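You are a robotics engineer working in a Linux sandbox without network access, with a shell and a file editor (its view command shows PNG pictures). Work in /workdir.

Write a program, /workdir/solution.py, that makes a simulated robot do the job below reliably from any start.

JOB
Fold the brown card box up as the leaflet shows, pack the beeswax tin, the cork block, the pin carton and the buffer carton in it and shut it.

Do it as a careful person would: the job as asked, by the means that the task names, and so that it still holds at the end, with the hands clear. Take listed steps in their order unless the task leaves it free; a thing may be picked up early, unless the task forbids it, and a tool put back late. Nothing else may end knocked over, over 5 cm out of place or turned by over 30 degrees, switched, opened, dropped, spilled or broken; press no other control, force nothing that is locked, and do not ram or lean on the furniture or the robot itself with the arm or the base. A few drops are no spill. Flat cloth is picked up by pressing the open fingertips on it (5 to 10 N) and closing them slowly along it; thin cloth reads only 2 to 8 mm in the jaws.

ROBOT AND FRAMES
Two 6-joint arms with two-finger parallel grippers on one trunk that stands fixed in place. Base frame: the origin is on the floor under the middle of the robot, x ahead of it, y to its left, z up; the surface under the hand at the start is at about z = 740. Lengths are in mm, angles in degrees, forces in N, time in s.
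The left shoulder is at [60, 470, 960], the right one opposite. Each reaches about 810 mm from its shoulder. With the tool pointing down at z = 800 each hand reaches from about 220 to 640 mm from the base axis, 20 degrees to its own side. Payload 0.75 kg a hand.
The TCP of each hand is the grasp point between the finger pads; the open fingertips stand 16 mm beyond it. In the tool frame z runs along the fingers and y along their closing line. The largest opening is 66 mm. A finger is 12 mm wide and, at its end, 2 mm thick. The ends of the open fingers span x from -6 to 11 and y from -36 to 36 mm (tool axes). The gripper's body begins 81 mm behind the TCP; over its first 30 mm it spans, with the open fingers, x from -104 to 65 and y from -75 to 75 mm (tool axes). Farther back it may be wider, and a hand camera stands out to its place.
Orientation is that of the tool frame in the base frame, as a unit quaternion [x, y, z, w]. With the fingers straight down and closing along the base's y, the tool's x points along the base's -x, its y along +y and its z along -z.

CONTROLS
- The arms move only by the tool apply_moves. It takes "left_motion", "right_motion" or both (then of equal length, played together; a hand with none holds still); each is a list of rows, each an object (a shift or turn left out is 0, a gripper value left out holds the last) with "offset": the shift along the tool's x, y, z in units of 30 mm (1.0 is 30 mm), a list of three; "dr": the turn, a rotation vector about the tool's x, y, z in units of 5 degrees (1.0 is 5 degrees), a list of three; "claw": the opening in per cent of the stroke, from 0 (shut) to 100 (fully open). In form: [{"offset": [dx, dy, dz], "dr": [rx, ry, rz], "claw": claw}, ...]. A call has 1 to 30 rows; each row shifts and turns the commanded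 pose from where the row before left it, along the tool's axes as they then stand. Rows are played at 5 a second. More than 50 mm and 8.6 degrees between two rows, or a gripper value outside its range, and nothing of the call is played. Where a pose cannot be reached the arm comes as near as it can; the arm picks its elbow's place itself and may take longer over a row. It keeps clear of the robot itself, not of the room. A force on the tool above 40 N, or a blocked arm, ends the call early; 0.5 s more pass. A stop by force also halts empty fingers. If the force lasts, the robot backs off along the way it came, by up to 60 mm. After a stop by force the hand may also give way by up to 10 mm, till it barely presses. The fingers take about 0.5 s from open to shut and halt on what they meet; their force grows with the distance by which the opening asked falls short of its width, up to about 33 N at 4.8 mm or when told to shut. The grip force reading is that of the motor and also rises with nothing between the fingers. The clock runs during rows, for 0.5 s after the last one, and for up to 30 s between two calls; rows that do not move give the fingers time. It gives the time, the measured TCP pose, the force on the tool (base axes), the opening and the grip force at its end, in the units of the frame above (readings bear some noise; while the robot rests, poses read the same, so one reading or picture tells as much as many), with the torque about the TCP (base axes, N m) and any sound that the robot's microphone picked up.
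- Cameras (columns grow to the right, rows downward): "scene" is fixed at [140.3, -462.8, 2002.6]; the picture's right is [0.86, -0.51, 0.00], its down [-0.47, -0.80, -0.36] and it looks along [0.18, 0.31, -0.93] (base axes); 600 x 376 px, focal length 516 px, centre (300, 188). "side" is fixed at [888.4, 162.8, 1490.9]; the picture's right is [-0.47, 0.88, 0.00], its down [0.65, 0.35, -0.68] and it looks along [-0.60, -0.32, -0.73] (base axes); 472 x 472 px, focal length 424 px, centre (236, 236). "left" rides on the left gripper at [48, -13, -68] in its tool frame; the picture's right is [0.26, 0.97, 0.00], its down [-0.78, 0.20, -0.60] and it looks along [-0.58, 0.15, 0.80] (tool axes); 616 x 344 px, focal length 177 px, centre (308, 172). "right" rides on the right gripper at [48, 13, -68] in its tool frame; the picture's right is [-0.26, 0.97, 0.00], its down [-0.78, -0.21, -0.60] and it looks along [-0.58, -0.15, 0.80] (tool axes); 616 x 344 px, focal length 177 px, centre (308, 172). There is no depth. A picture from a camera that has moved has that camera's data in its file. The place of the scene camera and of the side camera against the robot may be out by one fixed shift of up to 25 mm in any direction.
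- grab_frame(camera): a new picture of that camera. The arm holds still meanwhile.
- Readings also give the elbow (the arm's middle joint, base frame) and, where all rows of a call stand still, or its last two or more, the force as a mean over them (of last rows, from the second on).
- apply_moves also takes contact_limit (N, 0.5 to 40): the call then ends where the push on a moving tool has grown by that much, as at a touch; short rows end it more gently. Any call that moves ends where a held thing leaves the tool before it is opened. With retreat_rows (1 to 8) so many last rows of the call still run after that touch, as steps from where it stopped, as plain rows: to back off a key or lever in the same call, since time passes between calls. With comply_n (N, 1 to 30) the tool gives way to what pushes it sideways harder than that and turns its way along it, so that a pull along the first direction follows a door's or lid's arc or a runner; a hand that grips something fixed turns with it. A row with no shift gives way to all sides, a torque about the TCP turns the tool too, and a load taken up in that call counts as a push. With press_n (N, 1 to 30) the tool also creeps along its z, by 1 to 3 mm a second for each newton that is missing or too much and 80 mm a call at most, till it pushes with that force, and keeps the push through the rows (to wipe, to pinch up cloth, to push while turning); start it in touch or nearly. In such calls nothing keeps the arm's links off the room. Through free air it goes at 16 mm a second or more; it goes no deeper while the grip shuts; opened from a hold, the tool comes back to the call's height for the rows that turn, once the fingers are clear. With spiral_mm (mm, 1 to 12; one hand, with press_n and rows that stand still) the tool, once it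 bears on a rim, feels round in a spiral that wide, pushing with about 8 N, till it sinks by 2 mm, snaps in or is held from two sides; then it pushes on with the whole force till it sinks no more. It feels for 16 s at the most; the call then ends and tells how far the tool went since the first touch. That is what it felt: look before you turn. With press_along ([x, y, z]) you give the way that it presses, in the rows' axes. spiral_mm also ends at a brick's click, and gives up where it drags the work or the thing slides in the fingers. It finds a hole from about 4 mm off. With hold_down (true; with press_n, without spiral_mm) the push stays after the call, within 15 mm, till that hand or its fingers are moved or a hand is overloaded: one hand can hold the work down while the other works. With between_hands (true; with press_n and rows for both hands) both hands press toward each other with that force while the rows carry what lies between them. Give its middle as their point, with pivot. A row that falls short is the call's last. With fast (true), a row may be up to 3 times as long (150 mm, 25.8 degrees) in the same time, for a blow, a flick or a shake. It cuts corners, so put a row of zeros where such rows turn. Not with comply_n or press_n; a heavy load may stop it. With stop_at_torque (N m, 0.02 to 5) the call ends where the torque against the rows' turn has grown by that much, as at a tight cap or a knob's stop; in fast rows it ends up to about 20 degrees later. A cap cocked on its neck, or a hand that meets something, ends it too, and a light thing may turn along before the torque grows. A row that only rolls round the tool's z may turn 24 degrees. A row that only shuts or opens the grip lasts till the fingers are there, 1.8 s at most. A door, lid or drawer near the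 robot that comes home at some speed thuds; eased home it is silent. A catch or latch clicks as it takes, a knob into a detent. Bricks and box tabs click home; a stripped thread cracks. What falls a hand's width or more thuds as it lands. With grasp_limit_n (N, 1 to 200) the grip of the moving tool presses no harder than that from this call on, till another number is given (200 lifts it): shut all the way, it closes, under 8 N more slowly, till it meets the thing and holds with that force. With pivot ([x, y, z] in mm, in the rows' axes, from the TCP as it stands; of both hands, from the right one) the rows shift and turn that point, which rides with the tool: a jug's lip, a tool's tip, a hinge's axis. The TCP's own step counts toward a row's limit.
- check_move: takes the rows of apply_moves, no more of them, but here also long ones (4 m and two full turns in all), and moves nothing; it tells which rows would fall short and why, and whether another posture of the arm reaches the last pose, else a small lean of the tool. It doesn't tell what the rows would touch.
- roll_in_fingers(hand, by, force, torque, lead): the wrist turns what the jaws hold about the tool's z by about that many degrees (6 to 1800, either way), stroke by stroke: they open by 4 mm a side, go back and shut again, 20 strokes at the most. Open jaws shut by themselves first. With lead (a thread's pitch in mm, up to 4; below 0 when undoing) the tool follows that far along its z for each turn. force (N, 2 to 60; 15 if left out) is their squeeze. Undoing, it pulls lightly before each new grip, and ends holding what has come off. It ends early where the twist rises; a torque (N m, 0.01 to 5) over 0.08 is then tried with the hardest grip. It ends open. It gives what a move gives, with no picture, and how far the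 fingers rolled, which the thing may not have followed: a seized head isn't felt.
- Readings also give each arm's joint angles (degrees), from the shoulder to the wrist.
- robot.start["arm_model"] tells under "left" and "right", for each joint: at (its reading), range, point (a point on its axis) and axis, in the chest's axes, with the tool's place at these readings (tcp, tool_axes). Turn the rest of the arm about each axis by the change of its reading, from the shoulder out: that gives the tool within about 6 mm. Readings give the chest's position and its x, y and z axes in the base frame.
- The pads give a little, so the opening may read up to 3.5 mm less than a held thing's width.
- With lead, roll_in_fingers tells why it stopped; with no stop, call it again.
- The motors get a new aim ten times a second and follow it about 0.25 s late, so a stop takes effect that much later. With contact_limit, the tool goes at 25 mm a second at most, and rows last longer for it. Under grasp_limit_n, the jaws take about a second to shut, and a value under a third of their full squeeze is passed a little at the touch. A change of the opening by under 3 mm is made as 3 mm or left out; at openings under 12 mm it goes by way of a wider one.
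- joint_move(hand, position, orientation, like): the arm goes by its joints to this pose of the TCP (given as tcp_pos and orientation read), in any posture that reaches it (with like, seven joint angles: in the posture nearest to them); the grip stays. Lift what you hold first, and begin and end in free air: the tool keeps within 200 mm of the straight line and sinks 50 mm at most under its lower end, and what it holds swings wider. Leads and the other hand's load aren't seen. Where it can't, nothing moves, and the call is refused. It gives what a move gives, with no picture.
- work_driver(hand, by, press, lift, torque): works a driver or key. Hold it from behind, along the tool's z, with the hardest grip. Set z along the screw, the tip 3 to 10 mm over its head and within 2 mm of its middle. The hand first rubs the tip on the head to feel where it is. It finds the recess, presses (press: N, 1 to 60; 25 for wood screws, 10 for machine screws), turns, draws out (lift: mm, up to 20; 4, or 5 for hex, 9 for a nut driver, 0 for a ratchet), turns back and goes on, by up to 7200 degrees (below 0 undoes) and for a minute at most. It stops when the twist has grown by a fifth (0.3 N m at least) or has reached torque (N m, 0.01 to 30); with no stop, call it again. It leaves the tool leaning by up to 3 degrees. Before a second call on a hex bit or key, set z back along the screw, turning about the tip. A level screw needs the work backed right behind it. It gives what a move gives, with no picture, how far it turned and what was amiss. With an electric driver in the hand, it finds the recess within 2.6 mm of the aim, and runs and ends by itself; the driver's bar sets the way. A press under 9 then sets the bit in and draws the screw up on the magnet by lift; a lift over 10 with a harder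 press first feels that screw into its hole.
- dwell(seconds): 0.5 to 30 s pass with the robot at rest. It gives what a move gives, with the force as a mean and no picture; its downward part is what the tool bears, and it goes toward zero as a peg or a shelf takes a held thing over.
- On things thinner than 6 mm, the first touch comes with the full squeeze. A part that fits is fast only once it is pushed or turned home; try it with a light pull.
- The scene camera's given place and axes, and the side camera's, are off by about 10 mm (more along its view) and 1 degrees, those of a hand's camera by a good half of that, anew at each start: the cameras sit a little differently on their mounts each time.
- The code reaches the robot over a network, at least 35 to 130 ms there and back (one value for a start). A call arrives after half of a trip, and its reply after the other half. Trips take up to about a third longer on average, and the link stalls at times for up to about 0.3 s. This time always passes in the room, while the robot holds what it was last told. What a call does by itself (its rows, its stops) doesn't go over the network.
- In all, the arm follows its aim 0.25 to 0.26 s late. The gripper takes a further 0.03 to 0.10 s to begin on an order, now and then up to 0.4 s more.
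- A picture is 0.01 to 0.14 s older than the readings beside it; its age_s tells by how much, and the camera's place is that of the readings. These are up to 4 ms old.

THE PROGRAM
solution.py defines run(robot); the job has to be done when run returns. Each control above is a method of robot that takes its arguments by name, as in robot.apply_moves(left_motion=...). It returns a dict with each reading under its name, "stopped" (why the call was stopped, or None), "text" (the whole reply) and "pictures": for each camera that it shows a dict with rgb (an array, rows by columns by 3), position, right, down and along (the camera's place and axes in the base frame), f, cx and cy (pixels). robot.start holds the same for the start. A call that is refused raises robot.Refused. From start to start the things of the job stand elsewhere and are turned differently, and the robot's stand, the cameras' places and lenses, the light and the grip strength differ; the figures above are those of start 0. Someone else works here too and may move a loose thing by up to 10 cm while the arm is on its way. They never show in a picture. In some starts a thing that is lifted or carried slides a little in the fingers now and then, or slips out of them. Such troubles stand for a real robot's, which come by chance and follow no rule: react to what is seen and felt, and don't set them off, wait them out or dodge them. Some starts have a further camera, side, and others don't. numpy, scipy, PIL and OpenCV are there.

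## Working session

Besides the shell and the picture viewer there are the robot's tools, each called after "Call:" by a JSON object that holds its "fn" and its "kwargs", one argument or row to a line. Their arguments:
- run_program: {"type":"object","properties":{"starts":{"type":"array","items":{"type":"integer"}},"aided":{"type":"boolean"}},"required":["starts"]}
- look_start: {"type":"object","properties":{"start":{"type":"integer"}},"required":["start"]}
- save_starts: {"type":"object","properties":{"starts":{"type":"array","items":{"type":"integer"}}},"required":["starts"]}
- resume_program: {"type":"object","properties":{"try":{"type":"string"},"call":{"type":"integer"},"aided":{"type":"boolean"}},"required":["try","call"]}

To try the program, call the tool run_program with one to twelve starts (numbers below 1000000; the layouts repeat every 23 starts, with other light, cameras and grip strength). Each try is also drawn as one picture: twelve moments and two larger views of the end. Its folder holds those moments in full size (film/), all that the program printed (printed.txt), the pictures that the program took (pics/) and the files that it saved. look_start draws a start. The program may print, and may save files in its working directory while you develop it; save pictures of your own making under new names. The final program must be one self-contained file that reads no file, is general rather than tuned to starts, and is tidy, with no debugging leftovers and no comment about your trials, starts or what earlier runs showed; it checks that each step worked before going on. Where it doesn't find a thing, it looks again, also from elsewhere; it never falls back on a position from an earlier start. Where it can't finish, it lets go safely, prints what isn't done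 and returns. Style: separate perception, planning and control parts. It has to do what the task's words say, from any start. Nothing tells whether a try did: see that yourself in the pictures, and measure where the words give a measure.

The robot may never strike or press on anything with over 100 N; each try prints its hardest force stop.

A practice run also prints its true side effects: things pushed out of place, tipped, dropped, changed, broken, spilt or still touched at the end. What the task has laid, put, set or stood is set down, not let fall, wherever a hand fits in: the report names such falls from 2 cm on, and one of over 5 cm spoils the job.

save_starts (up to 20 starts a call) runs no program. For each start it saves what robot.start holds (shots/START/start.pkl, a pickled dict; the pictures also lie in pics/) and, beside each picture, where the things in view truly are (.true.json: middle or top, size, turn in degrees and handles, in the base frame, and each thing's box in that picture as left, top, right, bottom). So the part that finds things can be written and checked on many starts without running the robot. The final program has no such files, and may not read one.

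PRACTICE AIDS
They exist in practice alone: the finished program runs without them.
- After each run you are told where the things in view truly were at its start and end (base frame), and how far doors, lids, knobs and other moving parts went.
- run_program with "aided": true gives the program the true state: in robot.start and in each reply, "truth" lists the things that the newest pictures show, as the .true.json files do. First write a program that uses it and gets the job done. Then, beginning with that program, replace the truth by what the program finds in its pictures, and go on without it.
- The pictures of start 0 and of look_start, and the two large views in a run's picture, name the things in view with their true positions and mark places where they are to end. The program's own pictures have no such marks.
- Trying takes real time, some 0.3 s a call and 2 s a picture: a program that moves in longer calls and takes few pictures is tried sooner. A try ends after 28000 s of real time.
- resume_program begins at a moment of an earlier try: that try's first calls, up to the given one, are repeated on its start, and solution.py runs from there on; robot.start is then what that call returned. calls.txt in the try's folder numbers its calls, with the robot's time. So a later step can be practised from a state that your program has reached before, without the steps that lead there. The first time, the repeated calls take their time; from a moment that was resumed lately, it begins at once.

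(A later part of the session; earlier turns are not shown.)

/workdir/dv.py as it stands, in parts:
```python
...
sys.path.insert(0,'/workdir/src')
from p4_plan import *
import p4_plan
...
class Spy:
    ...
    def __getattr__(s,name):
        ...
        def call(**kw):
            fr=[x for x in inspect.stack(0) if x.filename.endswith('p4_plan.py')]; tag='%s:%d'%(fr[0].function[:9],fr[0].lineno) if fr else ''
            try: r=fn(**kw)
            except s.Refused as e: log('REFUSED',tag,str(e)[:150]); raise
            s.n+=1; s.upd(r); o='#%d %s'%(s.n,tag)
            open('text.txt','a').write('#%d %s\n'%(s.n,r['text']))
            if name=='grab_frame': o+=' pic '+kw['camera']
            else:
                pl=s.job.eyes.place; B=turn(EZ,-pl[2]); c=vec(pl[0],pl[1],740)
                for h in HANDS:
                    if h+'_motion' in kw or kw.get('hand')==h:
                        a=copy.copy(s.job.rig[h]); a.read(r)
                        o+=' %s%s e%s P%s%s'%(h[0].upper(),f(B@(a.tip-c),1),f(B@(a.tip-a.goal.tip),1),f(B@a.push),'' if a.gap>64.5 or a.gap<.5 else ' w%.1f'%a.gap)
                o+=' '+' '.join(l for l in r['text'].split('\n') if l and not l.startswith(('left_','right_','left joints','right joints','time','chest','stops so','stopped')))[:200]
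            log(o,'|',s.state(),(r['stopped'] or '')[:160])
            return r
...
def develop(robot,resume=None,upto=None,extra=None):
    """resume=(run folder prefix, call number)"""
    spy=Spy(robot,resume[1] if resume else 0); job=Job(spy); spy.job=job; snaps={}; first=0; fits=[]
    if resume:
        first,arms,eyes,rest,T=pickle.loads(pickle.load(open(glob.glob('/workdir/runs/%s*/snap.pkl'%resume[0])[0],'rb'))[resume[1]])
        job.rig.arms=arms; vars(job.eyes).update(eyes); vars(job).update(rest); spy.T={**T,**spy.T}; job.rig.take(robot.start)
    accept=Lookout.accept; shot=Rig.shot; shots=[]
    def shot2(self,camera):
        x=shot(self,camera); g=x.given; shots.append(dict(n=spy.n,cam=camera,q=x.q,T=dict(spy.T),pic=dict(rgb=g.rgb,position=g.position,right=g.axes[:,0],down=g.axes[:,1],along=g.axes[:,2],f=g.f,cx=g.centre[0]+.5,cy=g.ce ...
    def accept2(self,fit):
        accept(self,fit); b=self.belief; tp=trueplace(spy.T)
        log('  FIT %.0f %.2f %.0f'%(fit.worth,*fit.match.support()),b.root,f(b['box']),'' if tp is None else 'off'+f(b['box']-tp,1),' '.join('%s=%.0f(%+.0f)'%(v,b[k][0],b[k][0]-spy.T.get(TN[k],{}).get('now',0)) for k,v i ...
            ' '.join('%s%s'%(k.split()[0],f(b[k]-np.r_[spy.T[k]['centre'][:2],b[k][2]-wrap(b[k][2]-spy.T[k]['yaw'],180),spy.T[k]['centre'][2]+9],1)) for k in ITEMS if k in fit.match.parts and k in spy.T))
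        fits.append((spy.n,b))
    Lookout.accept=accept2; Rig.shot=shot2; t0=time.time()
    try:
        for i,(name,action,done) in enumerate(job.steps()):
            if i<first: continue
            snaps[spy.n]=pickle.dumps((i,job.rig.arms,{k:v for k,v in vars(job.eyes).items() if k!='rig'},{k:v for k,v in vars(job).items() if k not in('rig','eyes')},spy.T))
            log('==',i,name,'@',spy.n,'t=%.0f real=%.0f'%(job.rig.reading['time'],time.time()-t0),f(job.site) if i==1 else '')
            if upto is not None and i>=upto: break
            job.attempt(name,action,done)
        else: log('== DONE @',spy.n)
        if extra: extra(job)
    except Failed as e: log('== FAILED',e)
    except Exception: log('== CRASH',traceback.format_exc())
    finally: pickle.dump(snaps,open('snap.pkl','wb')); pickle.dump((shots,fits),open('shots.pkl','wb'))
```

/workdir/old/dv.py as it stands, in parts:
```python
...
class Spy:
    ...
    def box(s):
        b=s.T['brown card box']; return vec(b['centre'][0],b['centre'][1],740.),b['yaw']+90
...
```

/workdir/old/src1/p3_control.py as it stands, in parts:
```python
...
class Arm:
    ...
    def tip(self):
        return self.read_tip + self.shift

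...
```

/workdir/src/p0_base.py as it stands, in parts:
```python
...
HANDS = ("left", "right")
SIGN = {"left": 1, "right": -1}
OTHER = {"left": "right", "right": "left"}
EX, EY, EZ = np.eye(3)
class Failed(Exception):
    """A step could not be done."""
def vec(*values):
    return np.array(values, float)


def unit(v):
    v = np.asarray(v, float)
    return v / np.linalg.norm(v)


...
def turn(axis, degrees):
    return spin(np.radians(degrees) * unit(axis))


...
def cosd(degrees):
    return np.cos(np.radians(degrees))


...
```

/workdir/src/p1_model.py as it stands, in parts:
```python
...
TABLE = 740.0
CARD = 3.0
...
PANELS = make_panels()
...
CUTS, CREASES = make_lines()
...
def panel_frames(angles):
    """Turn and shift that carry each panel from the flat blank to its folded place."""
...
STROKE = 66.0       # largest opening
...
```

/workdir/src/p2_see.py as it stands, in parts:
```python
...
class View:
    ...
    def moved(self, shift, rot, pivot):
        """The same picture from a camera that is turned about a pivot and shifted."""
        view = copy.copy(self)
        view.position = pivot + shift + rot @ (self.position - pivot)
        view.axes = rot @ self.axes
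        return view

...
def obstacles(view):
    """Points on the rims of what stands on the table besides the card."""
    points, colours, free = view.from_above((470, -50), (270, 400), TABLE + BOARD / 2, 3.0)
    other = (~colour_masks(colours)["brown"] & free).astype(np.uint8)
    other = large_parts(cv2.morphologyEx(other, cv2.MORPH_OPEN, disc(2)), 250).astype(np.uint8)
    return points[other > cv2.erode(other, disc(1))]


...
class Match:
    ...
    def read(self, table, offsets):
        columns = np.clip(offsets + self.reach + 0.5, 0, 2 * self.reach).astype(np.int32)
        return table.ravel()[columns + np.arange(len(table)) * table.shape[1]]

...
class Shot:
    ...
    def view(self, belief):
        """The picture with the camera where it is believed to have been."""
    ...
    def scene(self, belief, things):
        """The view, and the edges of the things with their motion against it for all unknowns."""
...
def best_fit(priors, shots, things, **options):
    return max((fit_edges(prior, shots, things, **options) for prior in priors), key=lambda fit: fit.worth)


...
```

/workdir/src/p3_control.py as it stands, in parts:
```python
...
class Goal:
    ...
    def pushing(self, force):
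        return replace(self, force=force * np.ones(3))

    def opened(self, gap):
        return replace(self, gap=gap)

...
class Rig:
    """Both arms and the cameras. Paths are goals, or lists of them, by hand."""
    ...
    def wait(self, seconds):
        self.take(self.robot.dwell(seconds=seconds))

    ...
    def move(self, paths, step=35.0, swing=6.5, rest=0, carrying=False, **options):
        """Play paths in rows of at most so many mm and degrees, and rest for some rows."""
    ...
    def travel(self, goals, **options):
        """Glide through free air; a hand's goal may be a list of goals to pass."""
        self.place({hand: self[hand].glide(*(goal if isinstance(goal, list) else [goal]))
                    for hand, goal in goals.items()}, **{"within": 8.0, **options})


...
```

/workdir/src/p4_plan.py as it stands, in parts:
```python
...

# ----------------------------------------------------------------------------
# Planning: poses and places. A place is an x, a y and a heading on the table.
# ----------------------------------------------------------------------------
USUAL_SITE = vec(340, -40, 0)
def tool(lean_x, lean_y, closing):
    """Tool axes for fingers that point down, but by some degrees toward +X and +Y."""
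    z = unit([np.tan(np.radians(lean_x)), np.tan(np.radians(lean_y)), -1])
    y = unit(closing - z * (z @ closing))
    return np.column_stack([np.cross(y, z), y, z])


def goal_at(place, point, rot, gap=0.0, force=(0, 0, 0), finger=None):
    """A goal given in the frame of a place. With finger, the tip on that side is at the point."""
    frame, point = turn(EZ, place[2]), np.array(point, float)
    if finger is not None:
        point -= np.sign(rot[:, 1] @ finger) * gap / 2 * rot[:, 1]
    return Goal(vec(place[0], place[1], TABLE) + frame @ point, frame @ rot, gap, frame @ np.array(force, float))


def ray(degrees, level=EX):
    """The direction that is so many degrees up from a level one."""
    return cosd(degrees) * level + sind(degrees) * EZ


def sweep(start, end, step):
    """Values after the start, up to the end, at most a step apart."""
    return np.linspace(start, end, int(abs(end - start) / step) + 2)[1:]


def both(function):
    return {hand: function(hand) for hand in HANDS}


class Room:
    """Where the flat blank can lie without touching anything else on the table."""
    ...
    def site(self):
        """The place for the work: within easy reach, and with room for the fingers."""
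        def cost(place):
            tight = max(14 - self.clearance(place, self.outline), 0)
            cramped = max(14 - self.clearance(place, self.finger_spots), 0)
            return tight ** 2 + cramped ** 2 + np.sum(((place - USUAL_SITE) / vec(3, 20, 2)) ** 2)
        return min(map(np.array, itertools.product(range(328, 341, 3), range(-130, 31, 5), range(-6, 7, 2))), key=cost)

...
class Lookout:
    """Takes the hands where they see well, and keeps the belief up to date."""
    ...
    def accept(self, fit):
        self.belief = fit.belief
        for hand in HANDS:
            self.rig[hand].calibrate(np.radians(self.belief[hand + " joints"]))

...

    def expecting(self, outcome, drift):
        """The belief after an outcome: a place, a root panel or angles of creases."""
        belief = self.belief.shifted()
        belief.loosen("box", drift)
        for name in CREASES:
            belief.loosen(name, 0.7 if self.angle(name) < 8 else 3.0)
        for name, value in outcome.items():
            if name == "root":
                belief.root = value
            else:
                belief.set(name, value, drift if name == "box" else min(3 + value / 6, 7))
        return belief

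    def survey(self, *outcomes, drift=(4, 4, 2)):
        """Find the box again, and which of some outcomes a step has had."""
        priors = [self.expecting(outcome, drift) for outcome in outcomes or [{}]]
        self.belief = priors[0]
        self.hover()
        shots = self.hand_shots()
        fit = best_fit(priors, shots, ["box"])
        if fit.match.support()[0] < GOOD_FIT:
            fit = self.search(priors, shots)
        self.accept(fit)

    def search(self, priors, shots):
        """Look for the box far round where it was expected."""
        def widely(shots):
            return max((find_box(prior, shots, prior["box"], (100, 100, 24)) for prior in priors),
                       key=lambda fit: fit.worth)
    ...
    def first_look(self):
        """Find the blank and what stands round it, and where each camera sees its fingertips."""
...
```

```bash
cd /workdir; sed -n 200,254p ex.py | cut -c1-260; head -c 1500 runs/067*/log.txt; ls runs | tr '\n' ' ' | cut -c1-1500
```

```text
        s.lift(o)
    def flap(s,h,peak=130):
        sg=SIGN[h]; o=OTHER[h]; Rh=tool(10,22*sg,EY)
        s.pl('ready',within=9,**{o:s.g((160,-sg*50,80),Rh),h:s.g((255,sg*40,80),tool(-10,-10*sg,-sg*EX),66,finger=EX)})
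        s.hold(o,(160,-sg*50),Rh,23)
        s.scoop(h,(217.5,sg*30),EX,35,0.0065,ly=-10*sg)
        s.sweep(h,(217.5,sg*30),EX,35,0.0065,peak,r=26,wait=30,stops=(90,),tilt=22,ly=-12*sg)
        s.lift(o)
    def touch(s,h,z=-2):
        """sink by position till the tip stalls"""
        a=s.rig[h]; s.mv('sink',step=4,**{h:a.goal.moved(z*EZ)})
        for _ in range(6):
            z0=a.tip[2]; s.mv('sink',**{h:a.goal.moved(-3*EZ)})
            if a.push[2]<-9 or (z0-a.tip[2]<0.7 and a.tip[2]-a.goal.tip[2]>3): return
    def scoop2(s,h,hinge,out,r,M,tilt=10,N=14,tops=(15,30,45),ly=0,back=0.4):
        hinge=vec(hinge[0],hinge[1],0); out=np.array(out,float); a=s.rig[h]; s.spy.finger={h:out}; o=OTHER[h]; b=s.rig[o]
        R=tool(-tilt*out[0],-tilt*out[1]+ly,EY if out@EX==0 else -EX*SIGN[h]); P=hinge+(r+7)*out
        e=lambda th:s.B@(out*cosd(th)+EZ*sind(th))
        F=lambda th:M*min(th/12,1)*(0.7+0.3*th/90)/r*1000*e(th+90)-N*e(th); held0=b.goal
        for i in range(3):
            s.loc()
            s.pl('over',**{h:[s.g(P+40*EZ,R,66,finger=out),s.g(P+7*EZ,R,66,finger=out)]})
            s.touch(h,-7); z0=a.tip[2]; g=a.adopt(-4*EZ)
            s.mv('slide',step=2,**{h:replace(g.moved(-7*e(0)),force=-4*EZ-3*e(0))})
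            s.mv('load',**{h:replace(a.goal,force=-3*EZ-N*e(0)),o:replace(held0,force=held0.force+back*N*e(0))}); p0=a.tip; t=0
            a.adopt(a.goal.force)
            for top in tops:
                g=a.goal
                s.mv('arc%d'%top,step=4,**{h:[replace(g.moved(r*(e(u)-e(t))),force=F(u)) for u in np.linspace(t,top,4)]})
                p=a.tip-p0+r*e(0); p[2]=a.tip[2]-z0; t=np.degrees(np.arctan2(p[2],p@e(0))); rr=np.hypot(p[2],p@e(0)); log('   t %.0f r %.1f'%(t,rr))
                held=rr>r-9
                if not held: log('SLIPPED'); break
            g=replace(a.goal,force=np.zeros(3))
            s.mv('off',step=10,**{h:[g.moved(8*e(0)),g.moved(22*e(0)+10*EZ)],o:held0})
            if held: return
        s.ok(False)
    def sweep2(s,h,hinge,out,r0,M,peak,stops=(),r=26,wait=30,tilt=30,ly=0,t0=6):
        hinge=vec(hinge[0],hinge[1],1.5); out=np.array(out,float); a=s.rig[h]; s.spy.finger={h:out}
        R=tool(-tilt*out[0],-tilt*out[1]+ly,EY if out@EX==0 else -EX*SIGN[h])
        def at(th,f=1):
            e=out*cosd(th)+EZ*sind(th); n=-out*sind(th)+EZ*cosd(th)
            return s.g(hinge+r*e-1.5*n,R,66,f*(M*(0.7+0.3*th/90)/r*1000*np.clip((th-5)/40,0,1)*n),out)
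        if t0<10:
            s.pl('over',**{h:[s.g(hinge+(r0+10)*out+25*EZ,R,66,finger=out)]})
            s.mv('under',step=6,**{h:[s.g(hinge+(r0+8)*out+3*EZ,R,66,finger=out),at(t0)]})
        for b in (*stops,peak):
            s.mv('arc%d'%b,step=6,**{h:[at(t) for t in np.linspace(t0,b,int((b-t0)/10)+2)[1:]]}); t0=b
        if wait: s.spy.dwell(seconds=wait)
        s.mv('back',step=12,**{h:[at(t,0) for t in np.linspace(peak,55,5)]+[at(55,0).moved(s.B@(8*out+50*EZ))]})
        s.spy.finger={}
    def wing2(s,h,peak=135):
        sg=SIGN[h]; o=OTHER[h]; Rh=tool(0,20*sg,EY)
        s.rig.jump(o,s.g((174,-sg*60,90),Rh)); s.rig.jump(h,s.g((174,sg*155,80),tool(0,-12*sg,EY),66,finger=sg*EY))
        s.mv('gap',**{h:replace(s.rig[h].goal,gap=66),o:replace(s.rig[o].goal,gap=0)})
        s.hold(o,(174,-sg*45),Rh,23)
box=334,-74,741/y7/t0 LS=88 RS=89 LFE=90 RFE=90 LBE=90 RBE=90 FW=89 WT=80 IW=99 BW=91 LID=66 FLAP=62 LW=100 RW=93
#290 prs L(4,11,78) e(-3.5,-0.7,3.3) P(1,-2,-1)  left joints allow a turn about the tool's z of: [180.0, -160.0] |  
#291  L(7,12,75) e(-0.9,0.2,-0.1) P(2,-4,-2)  left joints allow a turn about the tool's z of: [180.0, -160.0] |  
#292 prs L(8,13,65) e(-0.1,1.0,-1.7) P(0,-1,-0)  left joints allow a turn about the tool's z of: [180.0, -160.0] | LID=67 
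#293 unhook R(-68,-34,111) e(-1.3,1.3,-0.3) P(-2,-3,3)  right joints allow a turn about the tool's z of: [40.0, -310.0] | LS=89 LID=65 
#294 wall R(-89,-6,54) e(-1.4,0.0,0.5) P(-0,0,-1)  right joints allow a turn about the tool's z of: [100.0, -240.0] |  
#295  pic side |  
#296  pic right |  
#297 bend L(9,12,65) e(1.3,0.0,-1.5) P(1,-3,-3)  R(-75,-4,53) e(-1.4,1.2,-1.1) P(4,3,-0)  left joints allow a turn about the tool's z of: [180.0, -160.0] right joints allow a turn about the tool's z of: [110.0, -240.0] | BW=90 LID=64 FLAP=66 
#298 bend L(12,12,67) e(4.2,0.2,-0.3) P(-2,-1,-7)  R(-66,-5,51) e(-2.8,0.8,-2.7) P(6,4,2)  left joints allow a turn about the tool's z of: [180.0, -160.0] right joints allow a turn about the tool's z of: [110.0, -240.0] | RBE=89 BW=87 LID=66 FLAP=79 
#299 bend L(12,13,68) e(4.0,0.6,1.0) P(-1,-1,-4)  R(-54,-5,53) e(1.2,1.0,-1.1) P(4,1,-1)  left joints allow a turn about the tool's z of: [180.0, -160.0] right joints allow a turn about the tool's z of: [110.0, -230.0] | BW=89 LID=63 FLAP=102 003_start0 004_start18 005_start18 006_start18 007_start18 008_start18 009_start19 009_start2 009_start7 010_start18 011_start18 012_start19 012_start2 013_start19 014_start18 015_start19 016_start18 017_start18 018_start18 019_start18 020_start18 021_start18 022_start18 023_start18 024_start18 025_start18 026_start18 027_start18 028_start18 029_start18 030_start18 031_start18 032_start18 033_start18 034_start18 035_start18 036_start18 037_start18 038_start18 039_start18 040_start18 041_start18 042_start18 043_start18 044_start18 045_start18 046_start18 047_start18 048_start18 049_start18 050_start18 051_start18 052_start18 053_start18 054_start18 055_start18 056_start18 057_start18 058_start18 059_start18 060_start18 061_start18 062_start18 063_start18 064_start18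 065_start18 066_start18 067_start18 068_start0 068_start10 068_start16 068_start2 068_start21 068_start6 069_start13 069_start18 
```

```bash
cd /workdir; grep -v " pic " runs/034*/log.txt | cut -c1-200 | tail -32; echo; grep -v " pic " runs/036*/log.txt | cut -c1-200 | head -30
```

```text
#78 grip L(-16,117,20) e(-0.6,1.9,-1.8) P(1,-3,-5) w2 R(-16,-110,21) e(3.4,-4.9,-1.6) P(-5,1,-1) w2  | box=326,-59,742/y6/t0 LS=79 RS=80 LFE=62 
#79 pitch28 L(-23,115,41) e(0.3,1.7,-0.8) P(3,-5,-1) w2 R(-23,-111,45) e(3.7,-4.2,3.1) P(1,3,-2) w2  | box=421,-58,773/y6/t28 RS=78 RFE=61 FW=25 WT=3.2 
#80 pitch45 L(-22,114,46) e(-1.5,0.9,-3.2) P(-3,5,1) w2 R(-27,-109,52) e(1.8,-2.4,2.8) P(-4,-1,-2) w2  | box=453,-59,784/y7/t42 LS=77 RS=81 LFE=72 RFE=75 FW=40 WT=2.0 IW=0.5 
#81 pitch65 L(-17,114,51) e(0.3,0.1,-1.0) P(-3,6,-2) w2 R(-33,-104,55) e(-0.9,2.3,2.6) P(-3,-3,-4) w2  | box=429,-60,795/y9/t61 LS=76 RS=83 LFE=80 RFE=84 FW=61 WT=1.4 
#82 pitch90 L(-11,106,57) e(6.0,-8.2,9.4) P(-5,7,-16) w2 R(-37,-106,44) e(-1.1,-0.7,-4.4) P(0,0,-8) w2  | box=401,-62,803/y10/t86 LS=75 RS=85 LFE=89 RFE=89 FW=87 
#84   | box=398,-61,803/y10/t88 LS=74 FW=89 
#85 return L(-17,117,32) e(2.4,0.8,5.4) P(4,-7,-2) w2 R(-19,-110,33) e(8.1,-6.1,6.8) P(3,5,-1) w2  | box=342,-60,755/y7/t8 LS=78 RS=80 LFE=75 RFE=77 RBE=-0.7 FW=46 WT=1.3 
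#86  L(-15,117,24) e(-0.9,2.5,-2.5) P(5,-7,-2) w2 R(-13,-111,26) e(4.8,-4.9,-0.1) P(3,6,-1) w2  | box=335,-59,745/y6/t2 LS=79 RS=79 LFE=76 RFE=76 BW=2.9 
#87 open L(-13,114,25) e(0.9,-0.0,-0.9) P(1,-2,-2) w30 R(-16,-106,26) e(2.6,-0.6,0.0) P(1,1,0) w30  | box=335,-59,742/y6/t0 LS=77 LFE=74 FW=45 WT=1.2 BW=1.9 
#88 up L(-3,113,95) e(1.0,-0.2,-0.7) P(-3,4,0) w30 R(-7,-107,95) e(1.6,0.0,-1.2) P(-4,-2,1) w30  |  
#90 ready L(22,52,91) e(-0.0,-0.2,1.2) P(-3,4,1)  R(-91,-60,131) e(-1.4,0.0,0.8) P(-3,-4,1)   | LID=2.0 
#91 hold L(21,52,9) e(-1.0,0.2,-0.9) P(-0,0,-1)   |  
#92 touch L(22,52,-1) e(-1.0,-0.2,-10.7) P(3,-5,-6)   | box=335,-60,741/y7/t0 BW=2.2 
#93 press L(22,53,-1) e(-1.0,0.0,-0.0) P(-1,2,-19)   |  
#94 over R(-135.1,-41.5,50.6) e(-0.1,-1.3,0.6) P(-1,-1,-1)   |  
#95 fw R(-65.3,-39.3,77.5) e(3.6,0.3,1.4) P(-1,-4,2)   | LS=72 RS=75 LFE=88 RFE=88 FW=86 WT=2.9 IW=2.3 
#96 p50 R(-45.9,-39.0,72.5) e(0.6,0.6,1.9) P(3,0,-9)   | RS=74 LFE=109 RFE=115 FW=96 WT=15.0 IW=11.8 
#97 p100 R(-34.2,-38.8,58.3) e(1.2,1.0,5.3) P(6,6,-19)   | box=336,-60,741/y7/t0 LS=73 LFE=120 RFE=120 FW=97 WT=48 IW=14.4 
#98   | LS=76 RS=76 LFE=127 RFE=127 WT=60 IW=10.8 
#99 back R(-105.5,-33.1,117.1) e(1.0,0.7,1.8) P(0,-0,2)   | LFE=78 RFE=78 FW=56 WT=34 IW=1.5 
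#102 over R(-103.2,-39.6,77.8) e(-0.9,0.4,8.3) P(-1,0,-2)   |  
#103  R(-103.8,-39.9,73.3) e(-1.4,0.1,3.8) P(-1,-0,-2)   |  
#104  R(-103.8,-39.7,71.4) e(-1.5,0.3,1.9) P(1,-0,-2)   |  
#105 a45 R(-44.2,-42.3,67.6) e(1.8,-2.3,-2.6) P(5,3,-3)   | LS=75 RS=77 LFE=102 RFE=100 FW=93 WT=40 IW=3.6 
#106 a90 R(-27.9,-45.1,51.9) e(6.4,-4.8,-0.6) P(1,4,-6) w52  | LS=85 RS=85 LFE=104 RFE=102 FW=91 WT=71 IW=11.7 BW=2.3 LID=1.9 
#107 a120 R(-34.8,-45.1,29.8) e(-3.2,-5.2,-3.8) P(-1,3,-7) w35  | LS=90 RS=90 LFE=90 RFE=90 FW=88 WT=98 IW=29 
#110 deep R(-33.2,-43.4,12.9) e(-0.4,-3.2,-1.3) P(7,2,-10) w31  | FW=89 IW=49 
#111 close R(-41.0,-43.2,12.0) e(3.5,-3.1,-4.3) P(0,-4,6) w22  | box=337,-60,741/y7/t0 WT=96 IW=62 BW=2.4 LID=2.0 
#112 close2 R(-47.3,-43.4,16.7) e(5.8,-4.6,-4.5) P(-3,-7,9) w15  | box=338,-60,744/y8/t2 LS=88 RS=89 WT=78 IW=91 BW=2.7 LID=4.2 
#114 rot R(-53.2,-42.0,16.5) e(2.7,-4.1,-5.7) P(-3,-9,11) w12  | box=339,-61,742/y8/t0 RS=88 FW=90 WT=68 IW=109 BW=2.3 LID=2.0 
#115 rot R(-52.9,-44.8,14.8) e(3.9,-7.2,-5.6) P(8,3,-0) w9 heard: click, click | box=339,-61,743/y8/t2 LS=89 RS=89 FW=91 WT=80 IW=100 BW=2.7 LID=4.0 
#116 rot R(-53.2,-42.1,19.3) e(2.7,-5.2,-5.9) P(-4,-6,10) w11  | box=339,-62,743/y8/t1 FW=89 WT=78 IW=101 BW=1.9 LID=1.7 

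#118 rot R(-53.2,-44.7,13.8) e(1.9,-4.9,-4.6) P(9,3,0) w9  | box=340,-61,742/y9/t0 LS=89 RS=89 LFE=90 RFE=90 RBE=-0.7 FW=91 WT=80 IW=101 BW=2.7 LID=2.6 
#119 open R(-43.3,-48.2,11.6) e(1.5,-8.0,-5.5) P(1,1,-0) w30  | box=340,-61,741/y9/t0 FW=89 IW=99 BW=2.6 LID=2.4 
#120 lift R(-56,-45,96) e(3.8,-5.6,-4.3) P(-0,-1,2) w30  |  
#121 drag L(21,54,-0) e(16.8,6.1,0.2) P(-5,5,-9)   | box=328,-53,741/y10/t0 BW=0 LID=-0 
#122 lift L(9,48,101) e(1.6,-1.3,0.7) P(0,1,2)   | box=325,-55,742/y10/t0 RBE=-0.6 
#124 ready L(95,107,87) e(-0.3,0.9,-2.2) P(2,-4,-1) w36 R(-8,-53,88) e(1.5,-4.7,-2.1) P(-3,-2,2)   |  
#125 hold R(-10,-53,8) e(0.3,-4.8,-2.3) P(-0,-0,-2)   |  
#126  R(-11,-52,8) e(-1.3,-4.4,-2.4) P(2,1,-1)   |  
#127  R(-11,-51,8) e(-1.5,-3.0,-2.1) P(2,2,-1)   |  
#128 touch R(-11,-48,1) e(-0.4,0.8,-8.8) P(4,4,-8)   | box=325,-54,741/y10/t0 
#129 press R(-10,-48,1) e(-0.3,0.8,-0.3) P(2,2,-19)   |  
#130 over L(95,107,58) e(0.1,0.8,-1.1) P(0,-0,-2) w36  |  
#131 down L(95,107,29) e(-0.5,0.8,-0.4) P(-1,-0,-1) w36  |  
#132 grip L(95,110,27) e(-0.1,3.2,-1.7) P(2,-5,-6) w2  |  
#133 ear L(37,91,25) e(11.4,4.7,-3.6) P(-1,-0,4) w2  | box=325,-53,741/y9/t0 LS=88 LBE=135 
#134   |  
#135 back L(60,79,24) e(6.7,8.8,-4.6) P(-2,-0,4) w2  | box=326,-53,741/y8/t0 LS=89 LBE=87 
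#136 open L(54,71,29) e(0.1,0.1,0.3) P(-1,2,2) w24  | LBE=82 
#137 up L(53,69,90) e(-0.2,-2.0,1.2) P(0,1,2) w24  | LBE=80 
#138 lift R(-7,-43,91) e(3.6,6.6,0.8) P(0,0,3)   | box=327,-53,742/y8/t0 
#140 ready L(-14,48,90) e(-0.2,1.4,-0.3) P(-2,4,3)  R(93,-100,86) e(-4.0,4.1,-2.5) P(3,3,-1) w37  |  
#141 hold L(-14,48,11) e(-0.6,1.1,0.5) P(-0,0,-1)   |  
#142 touch L(-17,49,-2) e(-2.0,0.6,-11.9) P(2,-4,-8)   | box=328,-54,741/y8/t0 
#143 press L(-17,49,-2) e(-1.9,0.9,-0.0) P(-1,1,-17)   |  
#144 over R(92,-105,58) e(-3.5,1.4,-0.8) P(0,-0,-1) w37  |  
#145  R(93,-107,56) e(-2.1,-0.7,-3.1) P(0,0,-2) w37  |  
#146  R(94,-107,56) e(-1.7,-0.8,-2.9) P(3,3,-0) w37  |  
#147 down R(97,-106,31) e(2.0,0.5,2.5) P(1,-0,-1) w37  |  
#148 grip R(98,-105,31) e(1.4,1.6,2.1) P(1,-1,-1) w2  | box=327,-54,741/y8/t0 RBE=-1.1 
#149 ear R(25,-85,29) e(-1.7,1.9,-0.1) P(6,2,2) w2  | box=328,-54,741/y8/t0 RS=88 RBE=149 
```

```bash
cd /workdir; python3 - <<'E'
s=open('src/p4_plan.py').read()
head=s[:s.index('# ----------------------------------------------------------------------------\n# Planning: the steps of the job')]
head=head.replace('''    def survey(self, *outcomes, drift=(4, 4, 2)):
        """Find the box again, and which of some outcomes a step has had."""''','''    def survey(self, *outcomes, unsure=(), drift=(4, 4, 2)):
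        """Find the box again: which of some outcomes a step has had, and any angle of unsure creases."""''')
head=head.replace('''            fit = self.search(priors, shots)
        self.accept(fit)
''','''            fit = self.search(priors, shots)
        for crease in unsure:
            found = {name: fit.belief[name] for name in ("box", *CREASES)} | {"root": fit.belief.root}
            angles = [found[crease], *range(0, 121, 20)]
            fit = best_fit([self.expecting(found | {crease: a}, drift, 7) for a in angles], shots, ["box"], tries=100)
        self.accept(fit)
''')
head=head.replace('''    def expecting(self, outcome, drift):''','''    def expecting(self, outcome, drift):''')
head=head.replace("self.expecting(found | {crease: a}, drift, 7)","self.expecting(found | {crease: a}, drift)")
open('src/p4_plan.py','w').write(head.rstrip()+'\n')
E
cat > src/p5_fold.py <<'E'
from p4_plan import *

# ----------------------------------------------------------------------------
# Planning: moves that the steps share
# ----------------------------------------------------------------------------

SETTING_TIME = 30       # that a fold is held, so that the card takes a set
LEADING, HELPING = "right", "left"


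def table(x, points):
    """The values of a table of rows (x, values...) at x."""
    xs, *columns = zip(*points)
    values = [np.interp(x, xs, column) for column in columns]
    return values if len(values) > 1 else values[0]


class Worker:
    """Moves in the frame of the box."""

    def __init__(self, rig, eyes):
        self.rig, self.eyes, self.angle = rig, eyes, eyes.angle

    def goal(self, *args, **options):
        return goal_at(self.eyes.place, *args, **options)

    def along(self, *vector):
        return turn(EZ, self.eyes.place[2]) @ np.ravel(vector)

    def lift(self, *hands, height=90):
        """Stop pushing and go straight up."""
        goals = {hand: self.rig[hand].goal.pushing(0) for hand in hands}
        self.rig.move({h: [g, g.moved(max(TABLE + height - g.tip[2], 0) * EZ)] for h, g in goals.items()})

    def hold_down(self, hand, x, y, newtons, meanwhile, lean=0):
        """Press the box on the table with shut fingertips, while the other hand gets ready."""
        spot = self.goal((x, SIGN[hand] * y, CARD), tool(lean, -22 * SIGN[hand], EY))
        self.rig.travel({hand: spot.moved(85 * EZ), OTHER[hand]: meanwhile})
        self.rig.place({hand: spot.moved(8 * EZ)}, within=4)
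        self.rig.move({hand: [spot, spot.pushing(-newtons * EZ)]}, step=4)

    def pinch(self, goals, gap, above):
        """Come down on upright card from a place above it and shut the fingers on it."""
        self.rig.place({hand: goal.opened(gap).moved(above) for hand, goal in goals.items()})
        self.rig.move({hand: goal.opened(gap) for hand, goal in goals.items()}, step=15)
        self.shut_on_card(goals)

    def shut_on_card(self, goals):
        self.rig.move(goals, rest=3)
        if not all(0.8 < self.rig[hand].gap < 5 for hand in goals):
            raise Failed("the fingers have missed the card")

    def let_go(self, hands, gap, away):
        goals = {hand: self.rig[hand].goal.pushing(0).opened(gap) for hand in hands}
        self.rig.move({hand: [goal, goal, goal, goal.moved(away)] for hand, goal in goals.items()})


# ----------------------------------------------------------------------------
# Planning: folding
# ----------------------------------------------------------------------------

FRONT_HINGE, BACK_HINGE = PANELS["front wall"].hinge, PANELS["back wall"].hinge
SIDE_Y = PANELS["left side"].hinge[1]
WALL, LID, FLAP = 43.2, 112.8, 35.0     # lengths from crease to crease or edge


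def on_inner_wall(wall, bend, radius, off):
    """A point off the outer face of the inner wall, and the way into that face."""
    top = min(0.7 * bend, 90)
    rot, shift = panel_frames({"front wall": wall, "wall top": top, "inner wall": bend - top})["inner wall"]
    return rot @ vec(PANELS["inner wall"].hinge[0] - radius, SIGN[LEADING] * 40, -off) + shift, rot @ EZ


class Folder(Worker):

    def slide(self, site, way):
        """Press on the box with both hands and slide it through some places to the site."""
        places = [self.eyes.place, *way]
        x, y = (70, 85) if self.angle("left side") < 10 else (0, 72)

        def spot(hand, place):
            return goal_at(place, (x, SIGN[hand] * y, CARD), tool(0, -18 * SIGN[hand], EY))

        def path(hand):
            spots = [spot(hand, place) for place in places]
            return [b.pushing(3 * unit(b.tip - a.tip) - 9 * EZ) for a, b in zip(spots, spots[1:])]

        self.rig.travel(both(lambda h: spot(h, places[0]).moved(75 * EZ)))
        self.rig.place(both(lambda h: spot(h, places[0]).moved(14 * EZ)), within=4)
        self.rig.move(both(lambda h: spot(h, places[0]).pushing(-9 * EZ)), step=4)
        self.rig.move(both(path), step=10, swing=3)
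        self.lift(*HANDS)
        self.eyes.survey({"box": site}, {}, drift=(7, 7, 3))

    def fold_up(self, hand, name, x, peak):
        """Fold a panel that lies on the table up and over, with the outer finger."""
        rig, arm, holder = self.rig, self.rig[hand], OTHER[hand]
        out, hinge = SIGN[hand] * EY, vec(x, PANELS[name].hinge[1], CARD / 2)
        length = np.abs(PANELS[name].outline[:, 1]).max() - abs(hinge[1])

        def at(angle, radius, lean, force=(0, 0, 0)):
            point = hinge + radius * ray(angle, out) - CARD / 2 * ray(angle + 90, out)
            return self.goal(point, tool(0, -SIGN[hand] * lean, EY), STROKE, force, finger=out)

        def bending(angle, radius):
            return table(angle, [(0, 0), (10, 110), (45, 150), (160, 170)]) / radius * ray(angle + 90, out)

        def scoop():
            """Press against the cut edge and raise it by friction. Tells whether it came along."""
            holding, beside = rig[holder].goal, at(0, length + 8, 10)
            rig.place({hand: beside.moved(7 * EZ)})
            rig.move({hand: [beside.pushing(-4 * EZ), at(0, length, 10, -3 * EZ - 3 * out)]}, step=2)
            rig.move({hand: at(0, length, 10, -2 * EZ - 13 * out),
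                      holder: holding.pushing(holding.force + self.along(5 * out))})
            miss = (arm.tip - arm.goal.tip) * [1, 1, 0]
            rig.move({hand: [at(a, length, 10, bending(a, length) - 13 * ray(a, out)).moved(miss)
                             for a in sweep(0, 42, 4)]}, step=3)
            held = (arm.goal.tip - arm.tip) @ self.along(ray(42, out)) < 9
            rig.move({hand: [at(42, length + 8, 10), at(25, length + 22, 20)], holder: holding}, step=10)
            return held

        self.hold_down(holder, x, 45, 23, at(0, length + 8, 10).moved(70 * EZ))
        if self.angle(name) > 18 or any(scoop() for _ in range(3)):
            radius = length - 9
            rig.move({hand: [at(25, length + 14, 30), at(6, length + 8, 30), at(8, radius, 30)]}, step=6)
            rig.move({hand: [at(a, radius, 30, min(a / 50, 1) * bending(a, radius)) for a in sweep(8, peak, 10)]}, step=6)
            rig.wait(SETTING_TIME)
            rig.move({hand: [at(a, radius, 30) for a in sweep(peak, 55, 20)]}, step=12)
        self.lift(hand, holder)
        self.eyes.survey({name: 0.58 * peak + 4}, unsure=[name])

    def fold_ear(self, hand, end, peak):
        """Pinch an ear from above and turn it in about its crease."""
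        s, name = SIGN[hand], f"{hand} {end} ear"
        way, radius, height, lean, hold_x = (-1, 30, 22.5, -10, 20) if end == "front" else (1, 37, 27.5, 15, -10)
        root, start = vec(way * 58.3, s * SIDE_Y, CARD / 2), self.angle(name)

        def at(angle, side):
            rot = turn(EX, s * (side - 90)) @ turn(EZ, -s * way * angle)
            return self.goal(root + rot @ vec(way * radius, 0, height), rot @ tool(lean, 0, EY))

        side = self.angle(hand + " side")
        upright, rest = max(side, 86), 0.58 * peak + 4
        self.hold_down(OTHER[hand], hold_x, 48, 16, at(start, side).opened(40).moved(65 * EZ))
        self.pinch({hand: at(start, side)}, 40, 30 * EZ)
        self.rig.move({hand: [at(a, upright) for a in sweep(start, peak, 12)]})
        self.rig.wait(SETTING_TIME)
        self.rig.move({hand: [at(a, upright) for a in sweep(peak, rest + 5, 12)]})
        self.let_go([hand], 26, 60 * EZ)
        self.lift(OTHER[hand])
        self.eyes.survey({name: rest}, unsure=[name])

    def tip_up(self, way, lean, forth, back):
        """Hold both sides and stand the tray on its front or back, so that the wall there is folded up.

        The tables give, by the tray's slope, the x of the hinge on the table.
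        """
        hinge = BACK_HINGE if way > 0 else FRONT_HINGE
        start = self.goal(hinge, np.eye(3)).tip[0]
        forth = [(8, start), *forth]

        def at(hand, slope, course, press=0):
            tilt = turn(EX, SIGN[hand] * (min(self.angle(hand + " side") + 2, 87) - 90))
            grip = vec(15 * way, SIGN[hand] * SIDE_Y, CARD / 2) + 21 * tilt @ EZ
            rot = turn(EY, way * slope)
            goal = self.goal(hinge + rot @ (grip - hinge), rot @ tilt @ tool(way * lean, 0, EY),
                             force=-press * np.clip((slope - 35) / 35, 0, 1) * EZ)
            return goal.moved((table(slope, course) - start) * EX)

        self.rig.travel(both(lambda h: at(h, 0, forth).opened(36).moved(85 * EZ)))
        self.pinch(both(lambda h: at(h, 0, forth)), 36, 35 * EZ)
        self.rig.move(both(lambda h: [at(h, a, forth, 8) for a in sweep(0, 92, 5)]), step=12, swing=4)
        self.rig.wait(SETTING_TIME)
        self.rig.move(both(lambda h: [at(h, a, back) for a in sweep(92, 3, 5)]), swing=4)
        self.let_go(HANDS, 30, 70 * EZ)
        return self.eyes.place + (back[0][1] - start) * EX

    def raise_front_wall(self):
        place = self.tip_up(-1, 42, [(36, 410), (45, 410), (90, 395)], [(12, 274), (55, 395)])
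        self.eyes.survey({"box": place, "front wall": 46, "left front ear": 75, "right front ear": 75},
                         unsure=["front wall"], drift=(7, 7, 3))

    def raise_back_wall(self):
        place = self.tip_up(1, 40, [(50, 288)], [(10, 330), (45, 288)])
        self.eyes.survey({"box": place, "back wall": 45}, {"box": place, "back wall": 45, "root": "lid"},
                         unsure=["back wall"], drift=(7, 7, 3))

    def across_wall(self, point, lean, gap, force, finger):
        s = SIGN[LEADING]
        return self.goal(point, tool(lean, -10 * s, s * EX), gap, force, finger=finger)

    def bend_wall_top(self):
        """Push the front wall upright with the outer finger and bend its top over the ears."""
        start = self.angle("front wall")

        def under_edge(wall, push=0):
            lean = table(wall, [(start, -12), (88, 12)])
            edge, inward = on_inner_wall(wall, 0, 39.4, 0)
            return self.across_wall(edge - 14 * ray(94 + lean), lean, STROKE, push * inward, -EX)

        def on_face(bend, push=0):
            point, inward = on_inner_wall(84, bend, 26, 1)
            return self.across_wall(point, table(bend, [(15, 18), (50, 25)]), STROKE, push * inward, -EX)

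        ready = under_edge(start).moved(-8 * EX)
        self.hold_down(HELPING, 22, 52, 20, ready.moved(vec(15, 0, 70)), lean=-10)
        self.rig.place({LEADING: [ready.moved(vec(6, 0, 35)), ready]})
        self.rig.move({LEADING: [under_edge(a, 3) for a in sweep(start, 84, 8)]}, step=6, swing=4)
        self.rig.move({LEADING: [on_face(a, 3.5 + a / 40) for a in (15, 30, 50, 70, 90)]}, step=6)
        self.rig.wait(SETTING_TIME)
        self.rig.move({LEADING: [on_face(60), on_face(30), on_face(30).moved(-45 * EX)]})
        self.lift(LEADING, HELPING, height=110)
        self.eyes.survey({"front wall": 56, "wall top": 34, "inner wall": 3}, unsure=["front wall", "wall top"])

    def roll_inner_wall(self):
        """Roll the inner wall over the ears with the inner finger and squeeze it till its tabs click."""
        rig, clicks = self.rig, self.rig.clicks
        wall, bend = self.angle("front wall"), self.angle("wall top") + self.angle("inner wall")
        y = SIGN[LEADING] * 40

        def rolling(wall, bend, off=1, push=1):
            lean, clear, newtons = table(bend, [(50, 20, 18, 3), (90, 15, 18, 6), (105, 15, 10, 8), (120, 12, 5, 8)])
            point, inward = on_inner_wall(wall, bend, 26, off)
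            gap = (point[0] - (FRONT_HINGE[0] - WALL * cosd(wall) - clear)) / cosd(lean)
            return self.across_wall(point, lean, np.clip(gap, 0, STROKE), push * newtons * inward, EX)

        def tucking(x, z, lean=0, down=0):
            gap = (x + 63) / cosd(lean) if x > -56 else 0
            return self.across_wall((x, y, z), lean, gap, (4, 0, -down), EX)

        ready = rolling(wall, bend, 14, 0)
        self.hold_down(HELPING, 22, 52, 20, ready.moved(50 * EZ), lean=-10)
        rig.place({LEADING: ready}, within=4)
        upright = min(bend + 18, 120)
        path = [rolling(wall, bend, 2), rolling((wall + 84) / 2, (bend + upright) / 2), rolling(84, upright)]
        path += [rolling(table(a, [(90, 84), (120, 90)]), a, 0) for a in sweep(upright, 120, 15)]
        rig.move({LEADING: path}, step=5)
        rig.move({LEADING: [tucking(-28, 27, 6, 6), tucking(-29, 19, 0, 4), tucking(-33, 15, 0, 2)]}, step=4, swing=3)
        rig.move({LEADING: [tucking(-40, 15), tucking(-46, 17), tucking(-52, 20), tucking(-58, 21)]}, step=4, rest=2)
        for lean in (-10, 12, -14, 16):
            if rig.clicks < clicks + 2:
                rig.move({LEADING: tucking(-58, 21, lean)}, swing=3, rest=2)
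        rig.move({LEADING: tucking(-58, 20)}, swing=3)
        self.let_go([LEADING], 30, 80 * EZ)
        self.lift(HELPING)
        latched = {"front wall": 89, "wall top": 80, "inner wall": 99, "left side": 89, "right side": 89,
                   "left front ear": 90, "right front ear": 90}
        self.eyes.survey(latched, {"front wall": 62, "wall top": 58, "inner wall": 50}, {})

    def fold_flap(self):
        """Raise the lid, pinch its flap, and lay the lid on the table while turning the flap up."""
        rig, s, start = self.rig, SIGN[LEADING], self.angle("back wall")
        hinge, peak = BACK_HINGE + s * 40 * EY, 104
        shift = (305 - self.goal(BACK_HINGE, np.eye(3)).tip[0]) * EX

        def behind(slope, radius, off, gap=STROKE):
            lean, aside = table(slope, [(start, 0, 15), (72, -16, 0)])
            point = hinge + radius * ray(slope) + off * ray(slope - 90)
            return self.goal(point, tool(lean, -s * aside, s * EX), gap, finger=EX)

        def holding(slope, flap):
            point = hinge + (WALL + LID) * ray(slope) + 8 * ray(slope + flap)
            press = table(flap, [(2, 0), (15, 4)])
            return self.goal(point, tool(slope + flap - 90, 0, s * EX), force=-press * EZ).moved(shift)

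        edge = behind(start, WALL + LID + FLAP, 0)
        self.hold_down(HELPING, -15, 55, 15, edge.moved(vec(0, 0, 45)))
        rig.place({LEADING: [edge.moved(vec(14, 0, 20)), edge.moved(vec(14, 0, -26))]}, within=6)
        rig.move({LEADING: [behind(a, 164, 2) for a in sweep(start, 72, 6)]}, step=12)
        self.shut_on_card({LEADING: [behind(72, 164, 2, gap) for gap in (50, 35, 20, 4)] + [behind(72, 164, 0, 0)]})
        self.lift(HELPING)
        rig.move({HELPING: rig[HELPING].goal.moved(vec(30, -s * 145, 50))})
        course = [(3, peak), (25, 75), (50, 40), (72, 2)]
        rig.move({LEADING: [holding(a, table(a, course)) for a in (72, *sweep(72, 3, 6))]}, step=15, swing=4)
        rig.wait(SETTING_TIME)
        rig.move({LEADING: [holding(2, a) for a in sweep(peak, 75, 10)]})
        self.let_go([LEADING], 30, 70 * EZ)
        self.eyes.survey({"box": self.eyes.place + shift, "root": "lid", "flap": 62}, {},
                         unsure=["flap"], drift=(10, 10, 4))

    def set_on_base(self):
        """Lift the lid by its flap, so that the tray comes down on its base."""
        s, top = SIGN[LEADING], self.angle("back wall") + 2
        shift = (USUAL_SITE[0] - self.eyes.place[0]) * EX

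        def at(slope):
            point = BACK_HINGE + s * 40 * EY + (WALL + LID) * ray(slope) + 14 * ray(slope + 75)
            return self.goal(point, tool(slope - 15, 0, s * EX)).moved(table(slope, [(10, 0), (top, 1)]) * shift)

        self.rig.travel({LEADING: at(0).opened(40).moved(70 * EZ)})
        self.pinch({LEADING: at(0)}, 40, 30 * ray(75))
        self.rig.move({LEADING: [at(a) for a in sweep(0, top, 6)]}, step=15)
        self.let_go([LEADING], 30, 50 * ray(top + 75))
        self.eyes.survey({"box": self.eyes.place + shift, "root": "base"}, {}, drift=(10, 10, 4))
E
cat > src/p8_job.py <<'E'
from p5_fold import *

# ----------------------------------------------------------------------------
# The job
# ----------------------------------------------------------------------------


class Job:
    def __init__(self, robot):
        self.rig = Rig(robot)
        self.eyes = Lookout(self.rig)
        self.folder = Folder(self.rig, self.eyes)
        self.room, self.site = None, USUAL_SITE

    def get_ready(self):
        self.eyes.first_look()
        self.room = Room(obstacles(self.eyes.scene.view(self.eyes.belief)))
        self.site = self.room.site()

    def slide(self):
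        self.folder.slide(self.site, self.room.way(self.eyes.place, self.site))

    def steps(self):
        """The steps in the leaflet's order: name, action and the test that it has worked."""
        eyes, folder, angle = self.eyes, self.folder, self.eyes.angle

        def folded(crease, least):
            return lambda: angle(crease) > least

        def bend():
            return angle("wall top") + angle("inner wall")

        yield "find the blank", self.get_ready, None
        yield "slide the blank", self.slide, lambda: (np.abs(eyes.place - self.site) < (7, 12, 4)).all()
        yield "calibrate", eyes.calibrate, None
        for hand in HANDS:
            yield (f"fold the {hand} side up", partial(folder.fold_up, hand, hand + " side", 0, 127),
                   folded(hand + " side", 68))
        for hand in HANDS:
            yield (f"fold the {hand} front ear in", partial(folder.fold_ear, hand, "front", 106),
                   folded(hand + " front ear", 50))
        yield "fold the front wall up", folder.raise_front_wall, folded("front wall", 35)
        yield "bend the wall top", folder.bend_wall_top, lambda: bend() > 20
        yield "roll the inner wall in", folder.roll_inner_wall, lambda: bend() > 160 and angle("front wall") > 80
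        for hand in HANDS:
            yield (f"fold the {hand} back ear in", partial(folder.fold_ear, hand, "back", 148),
                   folded(hand + " back ear", 70))
        yield "fold the back wall up", folder.raise_back_wall, folded("back wall", 35)
        yield "fold the flap", folder.fold_flap, folded("flap", 45)
        for hand in HANDS:
            yield (f"fold the {hand} wing in", partial(folder.fold_up, hand, hand + " wing", 174, 162),
                   folded(hand + " wing", 90))
        yield "set the box on its base", folder.set_on_base, lambda: eyes.belief.root == "base"

    def attempt(self, name, action, done):
        if done is None:
            return action()
        for _ in range(3):
            if done():
                return
            action()
        if not done():
            raise Failed(f"could not {name}")
E
sed -i 's/^from p4_plan import \*/from p8_job import */; /^import p4_plan/d' dv.py
python3 - <<'E'
s=open('/workdir/dv.py').read()
s=s.replace("fr=[x for x in inspect.stack(0) if x.filename.endswith('p4_plan.py')]; tag='%s:%d'%(fr[0].function[:9],fr[0].lineno) if fr else ''",
"fr=[x for x in inspect.stack(0) if re.search('p[4-8]_',x.filename)]; tag='%s:%d'%(fr[0].function[:9],fr[0].lineno) if fr else ''")
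s=s.replace("{k:v for k,v in vars(job).items() if k not in('rig','eyes')}","{k:v for k,v in vars(job).items() if k not in('rig','eyes') and not isinstance(v,Worker)}")
open('/workdir/dv.py','w').write(s)
E
cat col.py; cat solution.py
```

```text
import sys; sys.path.insert(0,'/workdir/src')
from p1_model import *
NAMES={'LS':'left side','RS':'right side','LFE':'left front ear','RFE':'right front ear','LBE':'left back ear','RBE':'right back ear','FW':'front wall','WT':'wall top','IW':'inner wall','BW':'back wall','LID':'lid','FLAP':'flap','LW':'left wing','RW':'right wing'}
BACK={v:k for k,v in NAMES.items()}
def tool(lx,ly,close):
    z=unit([np.tan(np.radians(lx)),np.tan(np.radians(ly)),-1]); y=unit(np.array(close,float)-z*(z@close))
    return np.column_stack([np.cross(y,z),y,z])
def boxpts(x,y,h,st=4):
    ax=[np.linspace(a,b,int(abs(b-a)/st)+2) for a,b in(x,y,h)]; G=np.stack(np.meshgrid(*ax,indexing='ij'),-1)
    m=np.zeros(G.shape[:3],bool); m[[0,-1]]=m[:,[0,-1]]=True; m[:,:,[0,-1]]=True
    return G[m]*[1,1,-1]
def grip(gap):
    P={}
    for n,s in(('f+',1),('f-',-1)):
        o=[]
        for h in np.arange(0,87,2.):
            w=min(5.5+.287*h,25); o.append(boxpts((-w,w),(gap/2+.07*h,gap/2+2+.42*h),(h,h),2))
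        o=np.vstack(o); w=np.minimum(5.5-.287*o[:,2],25)
        o=o[(abs(abs(o[:,0])-w)<1e-6)|(abs(o[:,1]-gap/2+.07*o[:,2])<1e-6)|(abs(o[:,1]-gap/2-2+.42*o[:,2])<1e-6)]
        P[n]=np.unique(o,axis=0)*[1,s,1]
    P['body']=boxpts((-37,37),(-77,77),(87,120)); P['cam']=boxpts((40,65),(-25,25),(86,110)); P['d405']=boxpts((-105,-60),(-22,22),(103,155)); P['wrist']=boxpts((-60,37),(-35,35),(120,230))
    return P
def pdist(p,outline):
    o=outline; a=o; b=np.roll(o,-1,0); d=b-a
    t=np.clip(np.einsum('nij,ij->ni',p[:,None,:2]-a,d)/(d*d).sum(1),0,1); e=np.linalg.norm(p[:,None,:2]-a-t[...,None]*d,axis=2).min(1)
    r=p[:,None,:2]-a; cr=d[:,0]*r[...,1]-d[:,1]*r[...,0]; ins=(cr>0).all(1)|(cr<0).all(1)
    dz=abs(p[:,2]-1.5)-1.5
    return np.where(ins,dz,np.hypot(e,np.maximum(dz,0)))
def cloud(tip,R,gap,finger=None):
    tip=np.array(tip,float)
    if finger is not None: tip=tip-np.sign(R[:,1]@finger)*gap/2*R[:,1]
    return {n:p@R.T+tip for n,p in grip(gap).items()}
def check(C,ang={},xb=330,lim=15,pose=None,other=None):
    F=panel_frames({NAMES[k]:v for k,v in ang.items()}); out=[]
    for n,p in C.items():
        q=p if pose is None else (p-pose[1])@pose[0]
        for k,pan in PANELS.items():
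            R,t=F[k]; d=pdist((q-t)@R,pan.outline).min()
            if d<lim: out.append('%s/%s %.0f'%(n,BACK.get(k,k),d))
        dx=p[:,0]-(180-xb); dz=np.maximum(46-p[:,2],p[:,2]-110); d=np.where((dx<0)&(dz<0),np.maximum(dx,dz),np.hypot(np.maximum(dx,0),np.maximum(dz,0))).min()
        if d<lim+10: out.append('%s/PLAT %.0f'%(n,d))
        if p[:,2].min()<lim and n[0]!='f': out.append('%s/TABLE %.0f'%(n,p[:,2].min()))
    if other:
        from scipy.spatial import cKDTree
        T=cKDTree(np.vstack(list(other.values())))
        for n,p in C.items():
            d=T.query(p)[0].min()
            if d<lim+15: out.append('%s/HAND %.0f'%(n,d))
    return ', '.join(out)
import pickle
from p3_control import Chain
from scipy.spatial import cKDTree
_m=pickle.load(open('/workdir/shots/0/start.pkl','rb'))
CH={h:Chain(_m['arm_model'][h],np.array(_m['chest position'])) for h in HANDS}
def ik(h,tip,R,box=(335,-60,0)):
    B=turn(EZ,box[2]); q,m=CH[h].inverse(vec(box[0],box[1],740)+B@np.array(tip,float),B@R,CH[h].rest); q=np.degrees(q)
    return 'MISS%.0f'%m if m>1 else 'el%.0f w%.0f r%.0f'%(q[2],q[4],q[5])
def dist(A,B):
    T=cKDTree(np.vstack(list(B.values()))); return min((round(T.query(p)[0].min()),n) for n,p in A.items())
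import sys; sys.path.insert(0,'/workdir')
from dv import *
def run(robot): develop(robot)
```

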